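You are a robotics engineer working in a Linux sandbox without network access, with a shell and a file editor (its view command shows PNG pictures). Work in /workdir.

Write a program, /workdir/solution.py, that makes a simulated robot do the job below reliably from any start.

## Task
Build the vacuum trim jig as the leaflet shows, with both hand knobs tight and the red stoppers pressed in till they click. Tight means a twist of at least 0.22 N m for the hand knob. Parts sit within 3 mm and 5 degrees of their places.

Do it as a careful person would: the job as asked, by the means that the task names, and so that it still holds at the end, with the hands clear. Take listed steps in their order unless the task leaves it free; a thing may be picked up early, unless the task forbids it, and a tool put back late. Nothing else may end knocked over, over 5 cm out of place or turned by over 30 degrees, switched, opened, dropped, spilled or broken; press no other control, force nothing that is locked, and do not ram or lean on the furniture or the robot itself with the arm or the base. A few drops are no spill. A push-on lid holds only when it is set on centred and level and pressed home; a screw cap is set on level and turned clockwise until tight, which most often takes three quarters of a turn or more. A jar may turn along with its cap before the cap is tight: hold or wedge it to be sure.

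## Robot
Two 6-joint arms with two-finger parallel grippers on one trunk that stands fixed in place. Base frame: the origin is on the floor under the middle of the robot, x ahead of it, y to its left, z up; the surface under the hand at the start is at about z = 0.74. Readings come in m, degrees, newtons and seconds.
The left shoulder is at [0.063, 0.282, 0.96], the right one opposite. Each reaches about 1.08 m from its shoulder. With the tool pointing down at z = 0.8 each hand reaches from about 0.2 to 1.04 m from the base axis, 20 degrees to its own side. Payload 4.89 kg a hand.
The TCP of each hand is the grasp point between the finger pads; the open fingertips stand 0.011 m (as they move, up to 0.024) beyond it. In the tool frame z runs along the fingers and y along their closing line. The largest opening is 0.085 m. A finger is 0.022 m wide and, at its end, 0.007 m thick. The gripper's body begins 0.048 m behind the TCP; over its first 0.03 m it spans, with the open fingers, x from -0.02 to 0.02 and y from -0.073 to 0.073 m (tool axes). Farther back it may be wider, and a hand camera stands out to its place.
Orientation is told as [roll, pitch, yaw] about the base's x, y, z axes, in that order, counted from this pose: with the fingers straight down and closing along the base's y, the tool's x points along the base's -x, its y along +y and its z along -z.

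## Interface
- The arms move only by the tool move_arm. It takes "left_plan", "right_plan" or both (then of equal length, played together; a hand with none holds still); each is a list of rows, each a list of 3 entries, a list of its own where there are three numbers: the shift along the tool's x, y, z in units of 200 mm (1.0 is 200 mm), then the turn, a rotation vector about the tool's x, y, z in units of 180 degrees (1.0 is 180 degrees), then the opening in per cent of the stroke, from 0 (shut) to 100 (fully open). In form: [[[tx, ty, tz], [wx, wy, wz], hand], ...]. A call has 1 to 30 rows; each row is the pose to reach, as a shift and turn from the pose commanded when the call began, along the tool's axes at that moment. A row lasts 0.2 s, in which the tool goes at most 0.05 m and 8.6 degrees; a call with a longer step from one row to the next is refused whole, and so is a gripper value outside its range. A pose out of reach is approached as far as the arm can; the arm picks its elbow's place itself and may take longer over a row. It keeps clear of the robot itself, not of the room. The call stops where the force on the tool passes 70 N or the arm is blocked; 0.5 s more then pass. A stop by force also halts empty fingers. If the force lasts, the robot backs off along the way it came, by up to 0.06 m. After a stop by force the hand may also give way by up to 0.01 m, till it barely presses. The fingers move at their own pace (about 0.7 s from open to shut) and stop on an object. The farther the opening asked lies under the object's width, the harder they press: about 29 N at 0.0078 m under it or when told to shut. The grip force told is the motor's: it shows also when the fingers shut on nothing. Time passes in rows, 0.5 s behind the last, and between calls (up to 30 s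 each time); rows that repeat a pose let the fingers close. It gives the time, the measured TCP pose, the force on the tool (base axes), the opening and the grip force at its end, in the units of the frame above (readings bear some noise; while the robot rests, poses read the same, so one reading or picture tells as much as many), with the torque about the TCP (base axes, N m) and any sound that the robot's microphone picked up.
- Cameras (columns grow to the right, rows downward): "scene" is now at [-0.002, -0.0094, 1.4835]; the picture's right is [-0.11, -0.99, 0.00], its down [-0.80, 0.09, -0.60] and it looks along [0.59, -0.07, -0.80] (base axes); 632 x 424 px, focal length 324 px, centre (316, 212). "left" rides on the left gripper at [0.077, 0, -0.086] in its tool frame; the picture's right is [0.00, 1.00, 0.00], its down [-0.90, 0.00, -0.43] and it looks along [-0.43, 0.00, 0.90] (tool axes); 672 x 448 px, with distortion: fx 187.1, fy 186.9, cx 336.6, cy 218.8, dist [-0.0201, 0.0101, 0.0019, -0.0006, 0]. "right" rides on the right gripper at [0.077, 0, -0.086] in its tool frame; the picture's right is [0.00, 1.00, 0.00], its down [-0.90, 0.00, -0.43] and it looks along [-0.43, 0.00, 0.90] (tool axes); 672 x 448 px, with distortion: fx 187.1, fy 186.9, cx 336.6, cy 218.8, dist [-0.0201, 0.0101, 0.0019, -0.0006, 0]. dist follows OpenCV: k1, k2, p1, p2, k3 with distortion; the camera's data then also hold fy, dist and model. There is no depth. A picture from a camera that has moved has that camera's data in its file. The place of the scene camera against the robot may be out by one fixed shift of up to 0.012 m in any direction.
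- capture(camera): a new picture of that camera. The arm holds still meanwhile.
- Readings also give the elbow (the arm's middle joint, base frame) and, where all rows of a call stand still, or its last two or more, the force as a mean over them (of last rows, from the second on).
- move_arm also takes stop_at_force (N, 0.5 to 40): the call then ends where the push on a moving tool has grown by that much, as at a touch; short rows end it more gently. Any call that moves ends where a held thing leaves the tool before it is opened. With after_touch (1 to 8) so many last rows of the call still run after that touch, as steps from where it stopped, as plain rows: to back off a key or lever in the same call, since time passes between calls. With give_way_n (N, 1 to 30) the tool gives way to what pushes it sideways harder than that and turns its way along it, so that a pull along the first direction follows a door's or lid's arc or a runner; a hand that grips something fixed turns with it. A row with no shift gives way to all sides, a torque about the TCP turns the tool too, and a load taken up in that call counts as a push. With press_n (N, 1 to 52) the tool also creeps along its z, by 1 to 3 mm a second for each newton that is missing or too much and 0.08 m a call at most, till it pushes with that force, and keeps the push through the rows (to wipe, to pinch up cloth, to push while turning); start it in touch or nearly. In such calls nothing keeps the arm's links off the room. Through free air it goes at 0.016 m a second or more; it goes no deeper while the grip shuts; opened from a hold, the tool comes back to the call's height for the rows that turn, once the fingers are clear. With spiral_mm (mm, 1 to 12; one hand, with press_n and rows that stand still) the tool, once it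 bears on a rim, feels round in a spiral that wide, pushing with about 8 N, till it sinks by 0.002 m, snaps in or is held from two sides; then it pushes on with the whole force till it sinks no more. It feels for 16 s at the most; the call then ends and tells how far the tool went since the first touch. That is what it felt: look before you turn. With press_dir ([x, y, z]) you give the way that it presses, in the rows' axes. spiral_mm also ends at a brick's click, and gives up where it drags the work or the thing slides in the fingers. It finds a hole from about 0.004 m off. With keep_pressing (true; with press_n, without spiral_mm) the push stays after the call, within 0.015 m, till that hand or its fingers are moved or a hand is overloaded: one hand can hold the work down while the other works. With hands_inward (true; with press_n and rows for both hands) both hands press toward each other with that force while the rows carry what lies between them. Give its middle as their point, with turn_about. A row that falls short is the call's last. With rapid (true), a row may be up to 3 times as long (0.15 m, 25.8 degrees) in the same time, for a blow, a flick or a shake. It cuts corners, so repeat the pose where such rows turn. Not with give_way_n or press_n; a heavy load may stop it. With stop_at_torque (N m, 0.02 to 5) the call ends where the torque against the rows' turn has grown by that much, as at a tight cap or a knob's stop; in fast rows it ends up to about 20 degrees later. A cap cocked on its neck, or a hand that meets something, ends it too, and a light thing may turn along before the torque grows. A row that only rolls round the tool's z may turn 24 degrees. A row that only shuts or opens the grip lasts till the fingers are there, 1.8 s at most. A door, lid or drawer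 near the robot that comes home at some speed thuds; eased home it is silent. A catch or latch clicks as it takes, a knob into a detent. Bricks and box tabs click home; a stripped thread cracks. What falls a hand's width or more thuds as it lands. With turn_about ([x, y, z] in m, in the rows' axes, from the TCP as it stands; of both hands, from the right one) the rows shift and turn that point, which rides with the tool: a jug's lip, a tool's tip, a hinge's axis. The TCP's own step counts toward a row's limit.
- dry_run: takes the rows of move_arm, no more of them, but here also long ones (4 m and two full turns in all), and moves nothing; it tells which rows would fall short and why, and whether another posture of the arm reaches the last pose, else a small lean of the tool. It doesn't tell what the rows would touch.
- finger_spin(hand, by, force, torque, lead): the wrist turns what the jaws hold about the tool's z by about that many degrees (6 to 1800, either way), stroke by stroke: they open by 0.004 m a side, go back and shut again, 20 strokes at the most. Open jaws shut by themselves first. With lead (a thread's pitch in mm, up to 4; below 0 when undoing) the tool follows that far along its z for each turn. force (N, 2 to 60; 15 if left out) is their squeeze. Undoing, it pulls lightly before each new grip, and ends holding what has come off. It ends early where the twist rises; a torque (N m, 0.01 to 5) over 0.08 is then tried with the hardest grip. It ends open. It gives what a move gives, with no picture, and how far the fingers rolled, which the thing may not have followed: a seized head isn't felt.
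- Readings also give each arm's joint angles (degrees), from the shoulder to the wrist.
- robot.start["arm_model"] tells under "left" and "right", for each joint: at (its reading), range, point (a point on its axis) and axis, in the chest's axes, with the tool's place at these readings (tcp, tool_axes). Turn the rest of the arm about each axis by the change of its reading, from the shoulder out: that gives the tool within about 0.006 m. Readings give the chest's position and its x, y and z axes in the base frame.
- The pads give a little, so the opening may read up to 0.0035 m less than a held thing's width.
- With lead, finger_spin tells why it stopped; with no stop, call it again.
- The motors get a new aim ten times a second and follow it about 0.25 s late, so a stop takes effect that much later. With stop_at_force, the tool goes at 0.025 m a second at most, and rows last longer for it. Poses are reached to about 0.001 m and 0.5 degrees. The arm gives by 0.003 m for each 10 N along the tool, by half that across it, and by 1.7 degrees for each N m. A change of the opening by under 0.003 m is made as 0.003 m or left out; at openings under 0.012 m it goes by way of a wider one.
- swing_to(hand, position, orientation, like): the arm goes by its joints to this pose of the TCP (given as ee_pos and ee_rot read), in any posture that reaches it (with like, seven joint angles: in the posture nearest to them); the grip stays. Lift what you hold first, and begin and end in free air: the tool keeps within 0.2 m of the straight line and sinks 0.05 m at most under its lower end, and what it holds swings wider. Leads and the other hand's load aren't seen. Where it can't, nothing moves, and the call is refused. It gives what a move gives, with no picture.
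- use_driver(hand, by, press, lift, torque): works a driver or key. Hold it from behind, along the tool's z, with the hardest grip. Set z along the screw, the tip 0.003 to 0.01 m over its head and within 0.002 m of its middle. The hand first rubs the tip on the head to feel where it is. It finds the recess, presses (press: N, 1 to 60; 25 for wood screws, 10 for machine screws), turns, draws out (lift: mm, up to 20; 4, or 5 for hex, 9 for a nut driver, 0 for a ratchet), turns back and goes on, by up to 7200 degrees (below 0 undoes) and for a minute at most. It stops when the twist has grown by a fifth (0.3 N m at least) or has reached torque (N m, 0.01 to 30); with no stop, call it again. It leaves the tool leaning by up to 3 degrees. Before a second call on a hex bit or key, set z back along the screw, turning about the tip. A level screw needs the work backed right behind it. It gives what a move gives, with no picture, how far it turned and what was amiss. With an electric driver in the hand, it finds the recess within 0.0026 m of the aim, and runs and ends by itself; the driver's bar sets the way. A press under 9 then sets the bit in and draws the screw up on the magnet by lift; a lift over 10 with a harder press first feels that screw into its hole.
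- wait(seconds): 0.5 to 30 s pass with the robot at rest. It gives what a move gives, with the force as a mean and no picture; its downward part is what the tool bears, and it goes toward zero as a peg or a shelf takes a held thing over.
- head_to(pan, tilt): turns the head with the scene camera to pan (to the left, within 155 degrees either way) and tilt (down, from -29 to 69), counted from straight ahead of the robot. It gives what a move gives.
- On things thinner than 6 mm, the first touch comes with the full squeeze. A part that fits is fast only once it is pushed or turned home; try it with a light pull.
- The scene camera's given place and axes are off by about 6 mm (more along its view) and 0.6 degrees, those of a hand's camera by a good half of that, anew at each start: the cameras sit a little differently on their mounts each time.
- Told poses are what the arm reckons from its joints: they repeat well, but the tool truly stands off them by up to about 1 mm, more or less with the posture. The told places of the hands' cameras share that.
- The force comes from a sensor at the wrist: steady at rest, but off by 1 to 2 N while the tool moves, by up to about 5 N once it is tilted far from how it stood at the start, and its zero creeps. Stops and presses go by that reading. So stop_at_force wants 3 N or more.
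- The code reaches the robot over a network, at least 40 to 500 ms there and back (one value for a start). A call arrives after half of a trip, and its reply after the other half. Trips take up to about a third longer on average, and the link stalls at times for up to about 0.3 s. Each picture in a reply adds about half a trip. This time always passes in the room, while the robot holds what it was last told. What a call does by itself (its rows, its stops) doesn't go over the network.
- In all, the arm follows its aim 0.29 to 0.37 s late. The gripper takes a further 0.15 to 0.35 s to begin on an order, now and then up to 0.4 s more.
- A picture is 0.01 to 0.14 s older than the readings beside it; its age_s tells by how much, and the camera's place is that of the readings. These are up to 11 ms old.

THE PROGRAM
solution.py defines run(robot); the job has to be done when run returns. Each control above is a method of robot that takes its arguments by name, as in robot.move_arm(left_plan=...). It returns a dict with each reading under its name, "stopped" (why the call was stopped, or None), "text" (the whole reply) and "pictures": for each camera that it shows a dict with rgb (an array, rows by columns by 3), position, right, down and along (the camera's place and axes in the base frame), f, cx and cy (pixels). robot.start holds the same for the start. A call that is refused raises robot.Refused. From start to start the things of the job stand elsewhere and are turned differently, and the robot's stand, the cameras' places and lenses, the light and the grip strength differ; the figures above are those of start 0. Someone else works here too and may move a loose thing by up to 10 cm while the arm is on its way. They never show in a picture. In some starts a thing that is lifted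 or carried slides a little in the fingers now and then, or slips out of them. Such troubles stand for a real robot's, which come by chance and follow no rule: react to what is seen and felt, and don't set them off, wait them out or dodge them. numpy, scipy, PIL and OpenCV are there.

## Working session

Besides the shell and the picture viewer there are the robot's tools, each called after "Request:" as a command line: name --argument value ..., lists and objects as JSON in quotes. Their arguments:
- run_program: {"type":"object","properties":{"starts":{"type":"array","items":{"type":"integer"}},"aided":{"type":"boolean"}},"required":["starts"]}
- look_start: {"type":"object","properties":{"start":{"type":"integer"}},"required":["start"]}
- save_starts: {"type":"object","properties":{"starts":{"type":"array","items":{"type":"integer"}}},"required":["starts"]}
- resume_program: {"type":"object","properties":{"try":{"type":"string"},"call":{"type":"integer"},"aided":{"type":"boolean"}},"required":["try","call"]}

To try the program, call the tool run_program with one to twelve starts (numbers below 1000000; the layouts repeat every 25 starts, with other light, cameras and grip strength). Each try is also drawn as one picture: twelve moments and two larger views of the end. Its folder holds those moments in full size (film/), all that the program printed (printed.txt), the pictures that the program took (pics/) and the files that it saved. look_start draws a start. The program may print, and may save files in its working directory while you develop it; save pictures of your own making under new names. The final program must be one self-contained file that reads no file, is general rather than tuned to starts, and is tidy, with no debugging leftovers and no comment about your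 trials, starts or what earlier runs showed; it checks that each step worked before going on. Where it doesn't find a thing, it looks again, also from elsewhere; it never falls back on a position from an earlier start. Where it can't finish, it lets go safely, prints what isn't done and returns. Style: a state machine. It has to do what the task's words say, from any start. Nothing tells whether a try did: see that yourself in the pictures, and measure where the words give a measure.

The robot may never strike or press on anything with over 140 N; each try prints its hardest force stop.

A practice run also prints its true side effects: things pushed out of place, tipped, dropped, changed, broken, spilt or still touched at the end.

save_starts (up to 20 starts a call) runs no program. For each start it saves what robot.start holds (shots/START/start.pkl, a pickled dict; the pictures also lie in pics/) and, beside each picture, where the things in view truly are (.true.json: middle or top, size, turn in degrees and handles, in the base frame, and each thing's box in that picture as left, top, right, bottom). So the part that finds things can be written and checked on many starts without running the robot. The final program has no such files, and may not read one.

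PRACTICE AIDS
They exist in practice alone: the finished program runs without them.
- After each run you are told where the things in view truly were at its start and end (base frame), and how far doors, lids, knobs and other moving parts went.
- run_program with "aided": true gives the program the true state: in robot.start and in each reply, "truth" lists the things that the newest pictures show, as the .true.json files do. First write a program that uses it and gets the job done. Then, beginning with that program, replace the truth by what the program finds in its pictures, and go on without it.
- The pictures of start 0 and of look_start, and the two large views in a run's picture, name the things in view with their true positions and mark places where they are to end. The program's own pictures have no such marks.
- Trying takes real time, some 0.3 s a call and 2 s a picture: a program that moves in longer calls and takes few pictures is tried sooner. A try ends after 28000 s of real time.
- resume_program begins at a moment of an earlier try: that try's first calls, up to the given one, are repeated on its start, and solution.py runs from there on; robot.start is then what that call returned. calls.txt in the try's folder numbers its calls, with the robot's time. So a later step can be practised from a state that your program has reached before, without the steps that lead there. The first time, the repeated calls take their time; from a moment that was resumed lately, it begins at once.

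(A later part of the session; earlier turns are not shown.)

```bash
cd /workdir; cat src/h_plan.py
```

```text
# ---------------------------------------------------------------- how to hold and move a part

LEAST_GAP, WIDEST_GAP = 0.003, 0.007    # between an open finger and the part
KNOB_SWING = 0.056                      # the opening at which the fingers swing round a knob's bar
ROUND = ('ball', 'bushing', 'stopper', 'ring', 'dowel')
HALF_TURN = ('knob', 'baffle', 'plain wall', 'gasket', 'crown')


def faces(width, half, low, high, turns=(0,), places=(0,), frames=(np.eye(4),)):
    """Opposite faces that the fingers can take, square to y (mm): their length, bottom and top, and places on them."""
    return width, half, low, high, places, [frame @ pose(R=turn('z', degrees)) for degrees in turns for frame in frames]


def slab_faces(thickness, height, half, low, turns, places):
    """The sides of a slab, taken from its top or its bottom; and its top and bottom, taken from either side."""
    top, bottom, *sides = ([pose((0, 0, height / 2 * MM), turn('z', spin) @ turn('x', tilt)) for spin in turns]
                           for tilt in (0, 180, -90, 90))
    return [faces(thickness, half, low - height / 2, height / 2, [0], places, top + bottom),
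            faces(height, half, -thickness / 2, thickness / 2, [0], places, sides[0] + sides[1])]


GRIP_FACES = {
    'ball': [faces(16, 0, 14, 24)],
    'bushing': [faces(24, 0, 15.5, 24)],
    'stopper': [faces(18, 0, 9, 21)],
    'ring': [faces(22, 0, 0, 10)],
    'dowel': [faces(10, 0, 13, 34)],
    'knob': [faces(12, 18, 17, 30, places=(-12, 0, 12)), faces(44, 3, 14, 30, [90]),
             faces(30, 6, -5, 5, [0, 180], frames=[pose((0, 0, 0.015), turn('x', 90))])],
    'long wall': slab_faces(16, 63, 110, 33, [0, 180], range(-80, 81, 20)),
    'hose wall': slab_faces(15, 55, 48, 30, [90, 270], (-28, -22, 0, 22, 28)),
    'baffle': slab_faces(15, 55, 48, 37, [90], (-28, -14, 0, 14, 28)),
    'plain wall': slab_faces(15, 55, 48, 30, [90], (-28, -22, 0, 22, 28)),
    'gasket': [faces(16, 66, 0, 4, [0, 180], (-51, -38, -24, 0, 24, 38, 51), [pose((0, 0.052, 0))])],
    'nest': [faces(42, 38, 12, 28, [0, 180])],
    'crown': slab_faces(42, 22, 38, 0, [0], [0]),
}


def symmetric(kind, T, any_turn=False):
    """All poses in which a part lies just as it does at this one."""
    turns = range(0, 360, 15 if kind in ROUND or any_turn else 180 if kind in HALF_TURN else 360)
    poses = [T @ pose(R=turn('z', degrees)) for degrees in turns]
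    if kind in TWO_ENDED:
        poses += [S @ pose(2 * SHAPES[kind].middle, turn('x', 180)) for S in poses]
    return np.array(poses)


class Grasps:
    """Ways to hold a part at one width, or up to leeway under it: poses of the tool on the part, and how poor each is."""

    def __init__(self, kind, width, tools, costs, leeway=0.004):
        self.width, self.leeway = width, leeway
        self.hull, self.wanted = hand_hull(width + 0.001, width + 2 * LEAST_GAP)
        keep = (SHAPES[kind].hull.distance(self.hull, tools) >= self.wanted).all(0)
        self.tools, self.cost = tools[keep], costs[keep]


def pad_depth(points, width):
    """How far points, given in the tool's frame, lie within the outline of the pads."""
    beyond = points[:, 2] - fingertip(width)
    return np.minimum(0.011 - np.abs(points[:, 0]), np.minimum(-beyond, beyond + 0.036))


@cache
def face_grasps(kind):
    """All grasps that lay the pads flat on faces of a part."""
    groups = []
    for width, half, low, high, places, frames in GRIP_FACES[kind]:
        face = np.array([(u, 0, z) for u in np.arange(-half, half + 1, 2) for z in np.arange(low + 0.5, high)]) * MM
        tilts = range(-165, 181, 15) if kind in SMALL else range(-50, 51, 5 if kind == 'gasket' else 10)
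        depths = range(5) if kind == 'gasket' else range(-6 if kind == 'dowel' else 0, 17, 2)
        tools = np.array([pose((place * MM, 0, (low + high) / 2 * MM), turn('y', tilt) @ FINGERS_DOWN)
                          @ pose((aside * MM, 0, depth * MM - fingertip(width * MM)))
                          for tilt, place, aside, depth
                          in product(tilts, places, range(-9, 10, 3) if half < 10 else [0], depths)])
        weights = np.array([ramp(pad_depth(apply(back, face), width * MM), 0, 0.003) for back in inverse(tools)])
        share = weights.sum(1) / weights.sum(1).max()
        lever = weights @ face[:, 0] / (weights.sum(1) + 1e-9)
        costs, firm = 4 * (1 - share) ** 2 + (lever / 0.04) ** 2, share > (0.12 if kind == 'dowel' else 0.3)
        costs += 20 * np.maximum(0.3 - share, 0)
        groups.append(Grasps(kind, width * MM, np.concatenate([frame @ tools[firm] for frame in frames]),
                             np.tile(costs[firm], len(frames))))
    return groups


def pinches(thing):
    """Grasps from above on whatever of a part lies opposite, for parts whose faces the fingers can't get at."""
    points, found = apply(thing.pose, thing.shape.faces[:, :3]), {}
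    for bearing, lean, aside, depth in product(range(0, 360, 15), (-30, -15, 0, 15, 30), (-6, 0, 6), range(-3, 10, 3)):
        tool = pose(thing.middle, turn('z', bearing) @ turn('y', lean) @ FINGERS_DOWN) @ pose((aside * MM, 0, (depth - 24) * MM))
        local = apply(inverse(tool), points)
        local = local[pad_depth(local, 0.02) > 0]
        if len(local) > 10:
            ends = [local[side * local[:, 1] > (side * local[:, 1]).max() - 0.001].mean(0) for side in (-1, 1)]
            slant, span = angle_between(ends[1] - ends[0], (0, 1, 0)), np.ptp(local[:, 1])
            if slant < 38 and span > 0.008 and pad_depth(np.array(ends), 0.02).min() > 0.002:
                width = np.ceil(span / 0.003) * 0.003
                tool = tool @ pose((0, np.mean(ends, 0)[1], 0.024 - fingertip(width)))
                off = np.linalg.norm(np.cross(apply(inverse(tool), thing.middle) - ends[0], unit(ends[1] - ends[0])))
                found.setdefault(width, []).append((inverse(thing.pose) @ tool, (slant / 12) ** 2 + (off / 0.008) ** 2))
    return [Grasps(thing.kind, width, *map(np.array, zip(*ways)), 0.012) for width, ways in found.items()]


def backed_off(tool, distance):
    """The tool drawn back as nearly straight up as the planes of its pads allow."""
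    return shifted(tool, distance * unit(UP - tool[2, 1] * tool[:3, 1]))


def hand_room(arm, hull, wanted, tools, obstacles):
    """The room that hand and wrist have to spare at each of the tool's poses."""
    room = (clearance(hull, tools, obstacles) - wanted).min(0)
    for joints in arm.kinematics.wrist_joints(arm.kinematics.stance(tools)):
        poses = np.tile(np.eye(4), (len(tools), 1, 1))
        poses[:, :3, 3] = joints
        room = np.minimum(room, clearance(WRIST_HOUSING, poses, obstacles)[0])
    return room


def strain(arm, grasps, tools, obstacles, lift):
    """How awkward each of the tool's poses is for an arm; infinite where it can't be taken, or lifted from there."""
    stance = arm.kinematics.stance(tools)
    slack = np.minimum(arm.kinematics.slack(stance), arm.kinematics.slack(stance + (0, 0, lift, 0, 0, 0)))
    tilt = np.degrees(np.arccos(np.clip(-tools[:, 2, 2], -1, 1)))
    usable = (slack > 0) & (tools[:, 2, 3] + fingertip(grasps.width) * tools[:, 2, 2] - 0.011 * np.abs(tools[:, 2, 0]) > TABLE)
    room = np.zeros(len(tools))
    room[usable] = hand_room(arm, grasps.hull, grasps.wanted, tools[usable], obstacles)
    cost = ((tilt / 42) ** 2 + 10 * tools[:, 2, 1] ** 2 + (stance[:, 5] / 165) ** 6 + 0.1 * (stance[:, 5] / 90) ** 2
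            + ramp(slack, 0.015, 0) + 1.5 * ramp(room, 0.005, 0.0008) ** 3)
    for T in arm.shunned:
        alike = (np.abs(tools[:, :3, 1] @ T[:3, 1]) > 0.9) & (tools[:, :3, 2] @ T[:3, 2] > 0.97)
        cost += 3 * alike * ramp(np.linalg.norm(tools[:, :3, 3] - T[:3, 3], axis=1), 0.02, 0)
    return np.where(room > 0.0008, cost, np.inf)


def stroke_strain(arm, grasps, tools, axis, obstacles):
    """How awkward it is to screw a knob down by half turns that begin at each of the tool's poses."""
    wide = copy(grasps)
    wide.hull, wide.wanted = hand_hull(grasps.width, KNOB_SWING)
    cost = (np.degrees(np.arccos(np.clip(-tools[:, 2, 2], -1, 1))) / 12) ** 2
    cost[(arm.kinematics.stance(tools)[:, 5] < 14) | (np.abs(tools[:, 2, 1]) > 0.01) | (grasps.width > 0.02)] = np.inf
    for degrees in range(0, 181, 20):
        usable = np.isfinite(cost)
        turned = turned_about(np.eye(4), axis, -degrees) @ tools[usable]
        cost[usable] += strain(arm, wide, turned, obstacles, 0.007) / 10
    return cost


class Stop:
    """A place where a part is taken up or set down: for each arm and grasp, its best pose there and the cost."""

    def __init__(self, groups, poses, extras, arms, obstacles, screwed=False):
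        self.ways = [(arm, grasps, k) for arm in arms for grasps in groups for k in range(len(grasps.tools))]
        costs = []
        for arm, grasps in product(arms, groups):
            upward = np.einsum('pi,gij->jpg', poses[:, 2, :3], grasps.tools[:, :3, :3])
            row, column = np.nonzero((upward[2] < -0.44) & (np.abs(upward[1]) < 0.76))
            costs.append(np.full(upward.shape[1:], np.inf))
            tools = poses[row] @ grasps.tools[column]
            cost = strain(arm, grasps, tools, obstacles, 0.025 if screwed else 0.05) + grasps.cost[column] / 2
            for stud in np.unique(poses[:, :3, 3], axis=0) if screwed else ():
                mine = np.isfinite(cost) & (poses[row, :3, 3] == stud).all(1)
                cost[mine] += stroke_strain(arm, grasps, tools[mine], stud, obstacles)
            costs[-1][row, column] = cost
        costs = np.concatenate(costs, 1) + np.reshape(extras, (-1, 1))
        self.poses, self.best, self.cost = poses, costs.argmin(0), costs.min(0)


class Transfer:
    """The best way to take a part from one stop to another in one grasp."""

    def __init__(self, source, target):
        costs = source.cost + target.cost
        k = costs.argmin()
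        self.cost = costs[k]
        self.arm, self.grasps, row = source.ways[k]
        self.grasp = self.grasps.tools[row]
        self.start, self.end, self.choice = source.poses[source.best[k]], target.poses[target.best[k]], target.best[k]


def resting_poses(kind, toppled):
    """The poses in which a part lies still over the origin, and how unsafe each is; a toppled slab may lie on any side."""
    shape, sides = SHAPES[kind], [np.eye(3)]
    if toppled and kind in SMALL:
        sides = [turn('x', tilt) for tilt in RESTING_TILTS[kind]]
    elif toppled and kind not in ('gasket', 'nest'):
        sides = [R for R in SIDES_DOWN.as_matrix()[2:] if kind != 'hose wall' or R[2, 0] > -0.5]
    for side in sides:
        level = abs(side[2, 2]) > 0.99
        for yaw in range(0, 180 if level and kind in HALF_TURN else 360, 360 if level and kind in ROUND else 30):
            R = turn('z', yaw) @ side
            risk = {'ball': 2, 'dowel': 1, 'gasket': 6}.get(kind, 0) if side[2, 2] > 0.99 else 3 * (kind not in SMALL)
            yield pose(-R @ shape.middle * (1, 1, 0) - (shape.corners @ R[2]).min() * UP, R), risk


def room_for(kind, poses, obstacles):
    """How far a part is from the obstacles at each of the poses."""
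    return np.min([thing.shape.hull.distance(SHAPES[kind].hull, inverse(thing.pose) @ poses).min(0) for thing in obstacles], 0)


def free_spots(kind, region, obstacles, arms, count):
    """Places on the bench with much room for a part, far enough apart and in easy reach."""
    points = region.points(0.02).reshape(-1, 3)
    probe = Hull([np.array([[0, 0, 0.004], [0, 0, 0.05]])], SIDES)
    room = np.min([thing.shape.hull.distance(probe, inverse(thing.pose) @ np.array([pose(p) for p in points]))[0]
                   for thing in obstacles], axis=0)
    far = np.array([np.linalg.norm((points - arm.kinematics.shoulder)[:, :2], axis=1) for arm in arms])
    spots = []
    for distance in (*far, far.max(0)) * count:
        worth = np.minimum(room, SHAPES[kind].radius + 0.06) - 0.25 * np.maximum(distance - 0.62, 0)
        spots.append(points[worth.argmax()])
        room = np.where(np.linalg.norm(points - spots[-1], axis=1) < 0.07, 0, room)
    return spots


def resting_places(kind, origin, region, obstacles, arms):
    """Poses in which a part, taken up at origin, can lie on the bench with room round it, and how unsafe each is."""
    for spot in free_spots(kind, region, obstacles, arms, 2):
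        for T, risk in resting_poses(kind, origin[2, 2] < 0.9):
            T = shifted(T, spot)
            if room_for(kind, T[None], obstacles)[0] > 0.012:
                yield T, risk


def relay_transfer(kind, source, target, arms, obstacles, region):
    """The first leg of the best way to the target on which the part is set down and taken anew, and its whole cost."""
    arrivals, departures = [], []
    for T, risk in resting_places(kind, source.poses[0], region, obstacles, arms):
        departures.append(Stop(face_grasps(kind), symmetric(kind, T), 1 + risk, arms, obstacles))
        arrivals.append(departures[-1])
        if kind == 'gasket' or kind in ROUND and abs(T[2, 2]) < 0.9:
            level = pose(T[:3, 3] * (1, 1, 0) + (TABLE + 0.018) * UP, turn('z', yaw_of(T)) @ turn('x', 90))
            poses = np.r_[symmetric(kind, T), symmetric(kind, shifted(T, 0.008 * UP) if kind == 'gasket' else level)]
            arrivals[-1] = Stop(face_grasps(kind), poses, np.repeat([1, 3], len(poses) // 2), arms, obstacles)
    onward = np.array([(stop.cost + target.cost).min() for stop in departures])
    between = np.array([[(a.cost + b.cost).min() for b in arrivals] for a in departures])
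    for _ in range(2 if arrivals else 0):
        onward = np.minimum(onward, (between + onward).min(1))
    legs = [(Transfer(source, stop), rest) for stop, rest in zip(arrivals, onward)]
    return min(((leg, leg.cost + rest) for leg, rest in legs), key=lambda way: way[1], default=(None, np.inf))


def pinch_transfer(thing, arms, obstacles, region):
    """The best way to pinch a part as it lies and to put it down, lying just so, where there is room."""
    groups, foot = pinches(thing), thing.corners[:, 2].min()
    centred = shifted(thing.pose, (0.002 - foot) * UP - thing.middle * (1, 1, 0))
    poses = [flat_pose(*spot, yaw) @ centred for spot in free_spots(thing.kind, region, obstacles, arms, 1)
             for yaw in range(0, 360, 45)]
    stops = [Stop(groups, np.array(options), 0, arms, obstacles) for options in ([thing.pose], poses) if groups]
    return Transfer(*stops) if stops else None


def way_down(arm, grasps, origin, obstacles, region):
    """The best pose at which to let go of the part in a hand, as it is held now."""
    kind, held = arm.load.kind, copy(grasps)
    held.tools, held.cost = inverse(arm.hold)[None], np.zeros(1)
    places = list(resting_places(kind, origin, region, obstacles, [arm])) + [(origin, 4)]
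    options = [(shifted(S, drop * UP), risk + 400 * drop) for T, risk in places for S in symmetric(kind, T)
               for drop in (0, 0.004, 0.01, 0.025)]
    poses, risks = map(np.array, zip(*options))
    stop = Stop([held], poses, risks, [arm], obstacles)
    return poses[stop.best[0]] if np.isfinite(stop.cost[0]) else shifted(origin, 0.02 * UP)


def fingertips_on(point, tilts):
    """Poses of the tool at which the shut fingertips stand on a point: flat, or if tilted, by an edge."""
    return np.array([pose(point, turn('y', tilt) @ FINGERS_DOWN) @ pose((0.011 * np.sign(tilt), 0, -fingertip(0)))
                     for tilt in tilts])


def drag_transfer(thing, arms, obstacles, loose, region):
    """The best way to draw a part along under the shut fingertips, to where the fingers can take it."""
    shape, kind = thing.shape, thing.kind
    top = apply(thing.pose, shape.faces[shape.faces[:, 3:6] @ thing.pose[2, :3] > 0.6, :3])
    top = top[np.argsort(np.linalg.norm((top - thing.middle)[:, :2], axis=1))]
    places = list(product(top[np.geomspace(1, len(top), 10).astype(int) - 1], (0.001, 0.005, 0.011), range(0, 360, 30)))
    tools = np.concatenate([flat_pose(*point + height * UP, spin) @ fingertips_on((0, 0, 0), (0, -20, 20, -40, 40))
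                            for point, height, spin in places])
    costs = np.repeat([(np.linalg.norm(point - thing.middle) / 0.04) ** 2 + 200 * height for point, height, _ in places], 5)
    lengthwise = thing.pose[:3, np.ptp(shape.corners, axis=0).argmax()]
    ends, extras = [], []
    for bearing in np.arctan2(lengthwise[1], lengthwise[0]) + np.arange(16) * np.pi / 8:
        path = np.array([shifted(thing.pose, way * np.array([np.cos(bearing), np.sin(bearing), 0])) for way in np.arange(19) * 0.01])
        rooms = (room_for(kind, path, things) for things in ([t for t in obstacles if t not in loose], obstacles))
        clear, untouched = (np.minimum.accumulate(room) > min(room[0], 0.003) - 0.002 for room in rooms)
        for k in (3, 5, 8, 12, 18):
            if clear[k] and region.holds(apply(path[k], shape.middle)):
                taking = Stop(face_grasps(kind), symmetric(kind, path[k]), 0, arms, obstacles).cost.min()
                ends.append(path[k])
                extras.append(min(taking, 12) + 0.15 * k + 5 * (not untouched[k])
                              + 3 * ramp(room_for(kind, path[k:k + 1], obstacles)[0], 0.03, 0))
    groups = [Grasps(kind, 0, inverse(thing.pose) @ tools, costs)]
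    if ends and len(groups[0].tools):
        return Transfer(Stop(groups, thing.pose[None], 0, arms, obstacles), Stop(groups, np.array(ends), extras, arms, obstacles))


def press_pose(arm, stopper, obstacles):
    """The tool's pose at which the shut fingertips stand on a stopper."""
    tools = fingertips_on(0.0215 * UP, (0, -10, 10, -20, 20, -30, 30))
    poses = symmetric('stopper', stopper.pose)
    turns = [gap(T @ tools[0], arm.aim)[1] / 200 for T in poses]
    stop = Stop([Grasps('stopper', 0, tools, np.zeros(len(tools)))], poses, turns, [arm], obstacles)
    way = Transfer(stop, stop)
    if not np.isfinite(way.cost):
        raise Upset('the hand finds no way to press a stopper')
    return way.start @ way.grasp


def shift_into_reach(base, home, tools, arms, obstacles):
    """The shortest free shift of the base that lets an arm take each of the tool's poses, which go along with it.

    The base stays within 46 mm of its home.
    """
    steps = np.arange(-46, 47) * MM
    shifts = grid(np.eye(4), steps, steps, 0).reshape(-1, 3)
    shifts = shifts[np.argsort(np.linalg.norm(shifts, axis=1))]
    shifts = shifts[np.linalg.norm(base.pose[:3, 3] + shifts - home, axis=1) < 0.046]
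    moved = np.array([pose(shift) for shift in shifts])[:, None] @ tools
    slack = np.max([arm.kinematics.slack(arm.kinematics.stance(moved)) for arm in arms], 0)
    for shift in shifts[slack.min(1) > 0.003]:
        room = room_for('base', np.array([shifted(base.pose, share * shift) for share in np.linspace(0, 1, 6)]), obstacles)
        if room.min() >= min(room[0], 0.004):
            return shift
    return np.zeros(3)
```

```bash
cd /workdir; cat src/i_arm.py; cat src/c_parts.py
```

```text
# ---------------------------------------------------------------- moving an arm

STROKE = 0.085
BRISK, GENTLE, SLOW, CREEP = (0.08, 18), (0.05, 12), (0.005, 2), (0.0015, 1)    # m and degrees a row


class Upset(Exception):
    """Something has happened that the running state can't go on from."""


def between(A, B, share):
    return pose(A[:3, 3] + share * (B[:3, 3] - A[:3, 3]), A[:3, :3] @ from_rotvec(share * rotvec(A[:3, :3].T @ B[:3, :3])))


def paced(path, pace):
    """Rows along a path that start and end gently."""
    effort = np.r_[0, np.cumsum([max(np.divide(gap(a, b), pace)) for a, b in pairwise(path)])]
    shares = np.linspace(0, 1, int(1.5 * effort[-1]) + 2)[1:-1]
    marks = np.interp(shares ** 2 * (3 - 2 * shares) * effort[-1], effort, np.arange(len(path)))
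    return [between(path[int(mark)], path[int(mark) + 1], mark % 1) for mark in marks] + [path[-1]]


class Arm:
    """One arm with its camera, the pose and opening that it was last told, and what it holds."""

    def __init__(self, robot, hand):
        self.robot, self.hand, self.reading = robot, hand, robot.start
        self.kinematics, self.camera = Kinematics(hand, robot.start), Camera()
        self.aim, self.opening = self.tool, STROKE
        self.load = self.hold = None
        self.shunned = []    # poses at which a grasp has failed
        self.headroom = 0    # kept over all known things, against what may lie on them unseen
        self.home = self.kinematics.tool(np.array([95 * self.kinematics.side, 0.3, TABLE + 0.31, 0, 0, 0]))

    @property
    def tool(self):
        turned = Rotation.from_euler('xyz', self.reading[self.hand + '_ee_rot'], degrees=True)
        return pose(self.reading[self.hand + '_ee_pos'], turned.as_matrix() @ FINGERS_DOWN)

    @property
    def width(self):
        return self.reading[self.hand + '_width']

    @property
    def force(self):
        return np.array(self.reading[self.hand + '_ft_force'])

    @property
    def torque(self):
        return np.array(self.reading[self.hand + '_torque'])

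    def play(self, steps, **options):
        """Goes through poses and openings, one a row; tells whether the touch or twist that was asked for came."""
        for first in range(0, len(steps), 30):
            goal, rows = self.aim, []
            for step in steps[first:first + 30]:
                goal, self.opening = (step, self.opening) if np.ndim(step) else (goal, float(np.clip(step, 0, STROKE)))
                change = inverse(self.aim) @ goal
                rows.append([(change[:3, 3] / 0.2).tolist(), (rotvec(change[:3, :3]) / np.pi).tolist(),
                             100 * self.opening / STROKE])
            self.reading = self.robot.move_arm(**{self.hand + '_plan': rows}, **options)
            stopped = self.reading['stopped']
            drifted = 'rapid' in options and max(np.divide(gap(self.tool, goal), (0.001, 0.6))) > 1
            replaced = stopped or 'press_n' in options or 'out of reach' in self.reading['text']
            self.aim = self.tool if drifted or replaced else goal
            note('   play', self.hand[0], len(rows), options, 'off', (self.tool - goal)[:3, 3] * 1e3, 'F', self.force, 'w %.1f' % (self.width * 1e3), (self.reading['stopped'] or '').replace('the force on the tool changed by as much as was asked', 'FORCE').split('; the commanded')[0], extra(self.reading))  #D
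            if self.load:
                self.load.pose = self.tool @ self.hold
            if stopped and 'asked' not in stopped:
                raise Upset(stopped)
            if stopped:
                return True
        return False

    def move(self, goal, pace=GENTLE):
        """Goes straight to a pose through free air."""
        self.play(paced([self.aim, goal], pace), rapid=True)

    def feel(self, path, pace, force):
        """Goes evenly along a path; tells whether it met something."""
        rows = []
        for start, end in pairwise([self.aim, *path]):
            count = int(max(np.divide(gap(start, end), pace))) + 1
            rows += [between(start, end, (k + 1) / count) for k in range(count)]
        return self.play(rows, stop_at_force=force)

    def settle(self, goal, points):
        """Goes to a pose so closely that these points of the load stand right over their places.

        The arm makes no step under a millimetre, so it comes up to the pose again and again till it lands well.
        """
        points, middle = apply(self.hold, points), apply(self.hold, np.mean(points, 0))
        self.move(goal)
        for count in range(1, 14):
            miss = np.linalg.norm((apply(goal, points) - apply(self.tool, points))[:, :2], axis=1).max()
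            note('   settle %d %.2f' % (count, miss * 1e3))  #D
            if miss < (0.3 + 0.025 * count) * MM:
                return
            error = np.r_[(apply(goal, middle) - apply(self.tool, middle))[:2], 0, 0, 0,
                          rotvec(goal[:3, :3] @ self.tool[:3, :3].T)[2]]
            aim = twisted(self.aim, error / min(count, 3), apply(self.tool, middle))
            away = twisted(aim, spread((0.002, 0.002, 0.003), (0, 0, 1.2)), aim[:3, 3])
            self.play([away, away, aim])

    def lower(self, way, pace, force):
        return self.feel([shifted(self.aim, -way * UP)], pace, force)

    def look(self):
        view = View(self.robot.capture(camera=self.hand)['pictures'][self.hand], self.camera, self.width)
        if self.load:
            self.load.pose = view.tool @ self.hold
        return view

    def room(self, tools, obstacles):
        """The room that hand and load have to spare at each of the tool's poses."""
        width, tools = round(self.width, 3), pose(-self.headroom * UP) @ tools
        room = hand_room(self, *hand_hull(*sorted((width, width if self.load else round(self.opening, 3)))), tools, obstacles)
        return np.minimum(room, clearance(self.load.shape.hull, tools @ self.hold, obstacles).min(0)) if self.load else room

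    def open_wide(self, obstacles):
        """Has the hand open with its next move, so that the fingers leave the view free, if there is room for that."""
        if hand_room(self, *hand_hull(round(self.width, 3), STROKE), self.tool[None], obstacles)[0] > 0.005:
            self.opening = STROKE

    def within_reach(self, stances):
        """The poses of stances, each drawn in or pushed out as far as the arm needs to take it."""
        shifts = np.outer(sorted(np.arange(-150, 151) * 0.002, key=abs), (0, 1, 0, 0, 0, 0))
        first = (self.kinematics.slack(stances[:, None] + shifts) >= -0.002).argmax(1)
        return np.array([self.kinematics.tool(stance) for stance in stances + shifts[first]])

    def route(self, goal, obstacles):
        """The legs of a way to a pose: up, across and down, as low as clears the obstacles."""
        start, end = (self.kinematics.stance(T) for T in (self.aim, goal))
        shares = np.linspace(0, 1, int(max(gap(self.aim, goal)[0] / 0.015, np.abs(end - start).max() / 6)) + 3)[:, None]
        line = np.array([self.kinematics.tool(stance) for stance in start + shares * (end - start)])
        line[:, :3, 3] = self.aim[:3, 3] + shares * (goal[:3, 3] - self.aim[:3, 3])
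        line = self.kinematics.stance(line)
        hang = max(self.tool[2, 3] - self.load.corners[:, 2].min(), 0.024) if self.load else 0.024
        ways = []
        lowest = max(TABLE + 0.07 + hang, (max if self.headroom else min)(start[2], end[2]))
        for height in lowest + np.arange(0, 0.24, 0.015):
            raised = line.copy()
            raised[:, 2] = np.maximum(line[:, 2], height)
            across = self.within_reach(raised)
            ways.append((min(self.room(across, obstacles).min(), 0.007) - 0.002 * height, raised, across))
            if ways[-1][0] >= 0.007 - 0.002 * height:
                break
        _, raised, across = max(ways, key=lambda way: way[0])
        up, down = (self.within_reach(np.linspace(a, b, 12)) for a, b in ((start, raised[0]), (raised[-1], end)))
        note('  route %.3f room %.1f' % (raised[:, 2].max(), 1e3 * self.room(across, obstacles).min()), end)  #D
        return [self.aim, *up[1:]], across, [*down[:-1], goal]

    def travel(self, goal, obstacles):
        """Goes to a pose over the obstacles; where unseen things may lie about, it feels its way down."""
        *legs, down = self.route(goal, obstacles)
        wary, calls = self.headroom and down[0][2, 3] > goal[2, 3] + 0.001, [[]]
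        for leg in legs + ([] if wary else [down]):
            rows = paced(leg, GENTLE if self.load else BRISK) if max(gap(leg[0], leg[-1])) > 1e-4 else []
            if len(calls[-1]) + len(rows) > 30:
                calls.append([])
            calls[-1] += rows
        for rows in calls:
            self.play(rows, rapid=True)
        if wary and self.feel(down[1:], (0.04, 8), 12):
            raise Upset('the hand has met something')

    def viewpoint(self, point, height, slant, obstacles, spins=range(-150, 151, 30), earlier=()):
        """Cost and pose of the best view of a point, slant degrees off the fingers' line, unlike the earlier views."""
        way = point - self.kinematics.shoulder
        pan = np.degrees(np.arctan2(way[1], way[0])) + 9 * self.kinematics.side
        tools, costs = [], []
        for lean, spin, rise in product((-24, -12, 0, 12, 24, 36), spins, (0, 0.03, 0.07, 0.15)):
            R = turn('z', pan) @ turn('y', -lean) @ turn('z', spin) @ FINGERS_DOWN
            sight, offset = R @ turn('y', -slant)[:, 2], R @ CAMERA_MOUNT[:3, 3]
            eye = point + sight * (height + rise + offset[2] - point[2]) / sight[2]
            tools.append(pose(eye - offset, R))
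            alike = max((ramp(angle_between(eye - point, view.eye - point), 45, 0) for view in earlier), default=0)
            costs.append(abs(lean) / 40 + rise / 0.05 + 3 * alike + 2 * ramp(sight[2], -0.8, -0.5))
        tools, stances = np.array(tools), self.kinematics.stance(np.array(tools))
        costs = np.array(costs) + np.abs(stances[:, 5] - self.kinematics.stance(self.aim)[5]) / 400
        around = point + np.r_[np.eye(3), -np.eye(3)[:2]] * 0.008
        others = [thing for thing in obstacles if not thing.touches(point, 0.002)]
        usable = np.flatnonzero(self.kinematics.slack(stances) > 0)
        usable = usable[self.room(tools[usable], obstacles) > 0.006]
        hidden = [hidden_by(others, around, (tools[k] @ CAMERA_MOUNT)[:3, 3]).mean() for k in usable]
        return min(zip(costs[usable] + 6 * np.array(hidden), tools[usable]), key=lambda way: way[0], default=(np.inf, None))


# ---------------------------------------------------------------- the parts

def base_shape():
    shape = Shape(4.0)
    shape.block(350, 190, 3, 25, 'wood', corner=6)
    shape.paint(rounded(160.3, 20), 25, 'yellow', (0, -79))
    shape.prints.append(np.c_[rounded(76, 18) + (0, -79), np.full(5, 25)] * MM)
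    for side in (-1, 1):
        shape.paint(rounded(261.2, 17), 25, None, (0, 52 * side))
        shape.paint(circle(16.5), 25, None, (153 * side, 66))
        shape.paint(circle(8.5), 25, None, (153 * side, -66))
        shape.rod(7.7, 30, 112.5, None, (80 * side, 0))
    return shape


def rack_shape():
    shape = Shape(4.0)
    shape.block(340, 90, 0, 19, 'board', corner=5)
    for y in (-24, 24):
        for x, diameter in ((-140, 11.6), (-84, 9.6), (84, 12.7), (140, 17.8)):
            shape.paint(circle(diameter), 19, None, (x, y))
        for x in (-28, 28):
            shape.rod(6, 19, 25, None, (x, y))
    return shape


def rest_shape():
    shape = Shape(4.0)
    shape.block(80, 16, 0, 4, 'wood')
    for x in (-45, 45):
        shape.block(10, 120, 0, 14, 'wood', at=(x, 0))
    return shape


def leaflet_shape():
    shape = Shape(8.0)
    page = pose((0, -0.0965, 0.002), turn('x', 62))
    shape.block(420, 297, -3, 0, 'white', at=(0, 148.5), frame=page)
    shape.prints.append(apply(page, np.c_[rounded(460, 320) + (0, 155), np.zeros(5)] * MM))
    shape.solid(rounded(420, 100), 0, 160, (0, 47))
    return shape


def backdrop_shape():
    """What the hands keep out of: the back of the bench, where other things stand, and the wall behind it."""
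    shape = Shape(8.0)
    shape.solid(rounded(1600, 200), 0, 50, (0, 365))
    shape.solid(rounded(1600, 200), 0, 190, (0, 390))
    shape.solid(rounded(1600, 200), 0, 900, (0, 500))
    return shape


def long_wall_shape():
    """Its three grooves are open at the top and end 8 mm over its foot."""
    shape = Shape(3.0)
    shape.solid(rounded(260, 11), 0, 63, (0, -2.5))
    shape.skin(rounded(260, 16), 0, 63, 'brown')
    shape.loop(rounded(260, 16), 0)
    top = [(-130, -8), (-130, 8)]
    for x in (-115, 0, 115):
        top += [(x - 8, 8), (x - 8, 3), (x + 8, 3), (x + 8, 8)]
        shape.line([(x - 8, 8, 8), (x + 8, 8, 8)], spacing=2.0)
        groove = (np.abs(shape.faces[:, :3] / MM - (x, 8, 63)) < (8, 5, 55)).all(1)
        shape.colours[groove] = np.where(shape.faces[groove, 4] > 0.5, 'wood', None)
    for a, b in pairwise(top + [(130, 8), (130, -8), (-130, -8)]):
        if a[1] == b[1] == 8:
            shape.solid(rounded(b[0] - a[0], 10), 0, 63, ((a[0] + b[0]) / 2, 3))
        if a[1] != 3:
            shape.line([(*a, 8 * (abs(a[0]) < 130)), (*a, 63)])
        shape.line([(*a, 63), (*b, 63)], spacing=2.0 if np.hypot(*np.subtract(a, b)) < 20 else 4.0)
    return shape


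def cross_wall_shape(holes=False, nipple=False):
    shape = Shape(3.0)
    shape.block(15, 97, 0, 55, 'wood')
    if holes:
        for x in (-7.5, 7.5):
            for y in (-22, 22):
                shape.paint(circle(24), x, None, (-24.5, y), ALONG_X)
    if nipple:
        shape.paint(circle(7.5), -7.5, None, (-27, 0), ALONG_X)
        shape.rod(17.5, 7.5, 12, 'brass', (-27, 0), ALONG_X)
        shape.rod(11.5, 12, 29.3, 'brass', (-27, 0), ALONG_X)
    return shape


def gasket_shape():
    shape = Shape(4.0)
    shape.skin(rounded(260, 120), 0, 4, 'green')
    for z in (0, 4):
        shape.loop(rounded(260, 120), z)
        shape.paint(rounded(132, 88), z, None)
        for side in (-1, 1):
            shape.paint(rounded(13, 88), z, None, (100.5 * side, 0))
    for side in (-1, 1):
        for z in (0, 4):
            shape.paint(circle(9.6), z, None, (80 * side, 0))
        shape.solid(rounded(260, 16), 0, 4, (0, 52 * side))
        shape.solid(rounded(28, 100), 0, 4, (80 * side, 0))
        shape.solid(rounded(23, 100), 0, 4, (118.5 * side, 0))
    return shape


def nest_shape():
    shape = Shape(4.0)
    shape.block(270, 128, 0, 12, 'black', corner=10)
    shape.block(96, 42, 12, 28, 'black', corner=10)
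    shape.paint(rounded(250.8, 110.8, 15.9), 12, None)
    shape.paint(rounded(245.2, 105.2, 13.1), 12, 'black')
    for side in (-1, 1):
        shape.paint(circle(9.9), 12, None, (80 * side, 0))
        shape.paint(circle(12), 12, None, (62 * side, -32))
        shape.paint(circle(10.5), 28, None, (28 * side, 0))
    return shape


def crown_shape():
    shape = Shape(2.5)
    shape.block(96, 42, 0, 22, 'yellow', corner=10)
    shape.paint(rounded(84.3, 30.3, 9.5), 22, None)
    shape.paint(rounded(79.7, 25.7, 7.2), 22, 'yellow')
    for side in (-1, 1):
        for z in (0, 22):
            shape.paint(circle(11), z, None, (28 * side, 0))
    return shape


def turned_shape(colour, steps, bore=None):
    """A round part from its steps, each a diameter and the height of its top."""
    shape, low = Shape(1.8), 0
    for diameter, high in steps:
        shape.rod(diameter, low, high, colour)
        low = high
    for z in (0, low) if bore else ():
        shape.paint(circle(bore), z, None)
    return shape


def ball_shape():
    shape = turned_shape('steel', [(7.5, 14), (15.5, 24), (6, 28.5)])
    shape.ball(12, 34, 'steel')
    return shape


def knob_shape():
    shape = Shape(2.2)
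    shape.rod(18, 0, 2, 'brass')
    shape.paint(circle(8), 0, None)
    shape.rod(19.6, 2, 14, 'black')
    shape.block(44, 12, 14, 30, 'black', corner=3, bevel=0.4)
    return shape


SHAPES = {'base': base_shape(), 'rack': rack_shape(), 'rest': rest_shape(), 'leaflet': leaflet_shape(),
          'backdrop': backdrop_shape(), 'long wall': long_wall_shape(),
          'plain wall': cross_wall_shape(), 'baffle': cross_wall_shape(holes=True),
          'hose wall': cross_wall_shape(nipple=True), 'gasket': gasket_shape(), 'nest': nest_shape(),
          'crown': crown_shape(), 'ball': ball_shape(), 'knob': knob_shape(),
          'bushing': turned_shape('brass', [(15.6, 15.5), (24, 24)], bore=9.3),
          'stopper': turned_shape('red', [(10.6, 9), (17.6, 21)]),
          'ring': turned_shape('steel', [(22, 10)], bore=8.6), 'dowel': turned_shape('steel', [(9.2, 34)])}
```

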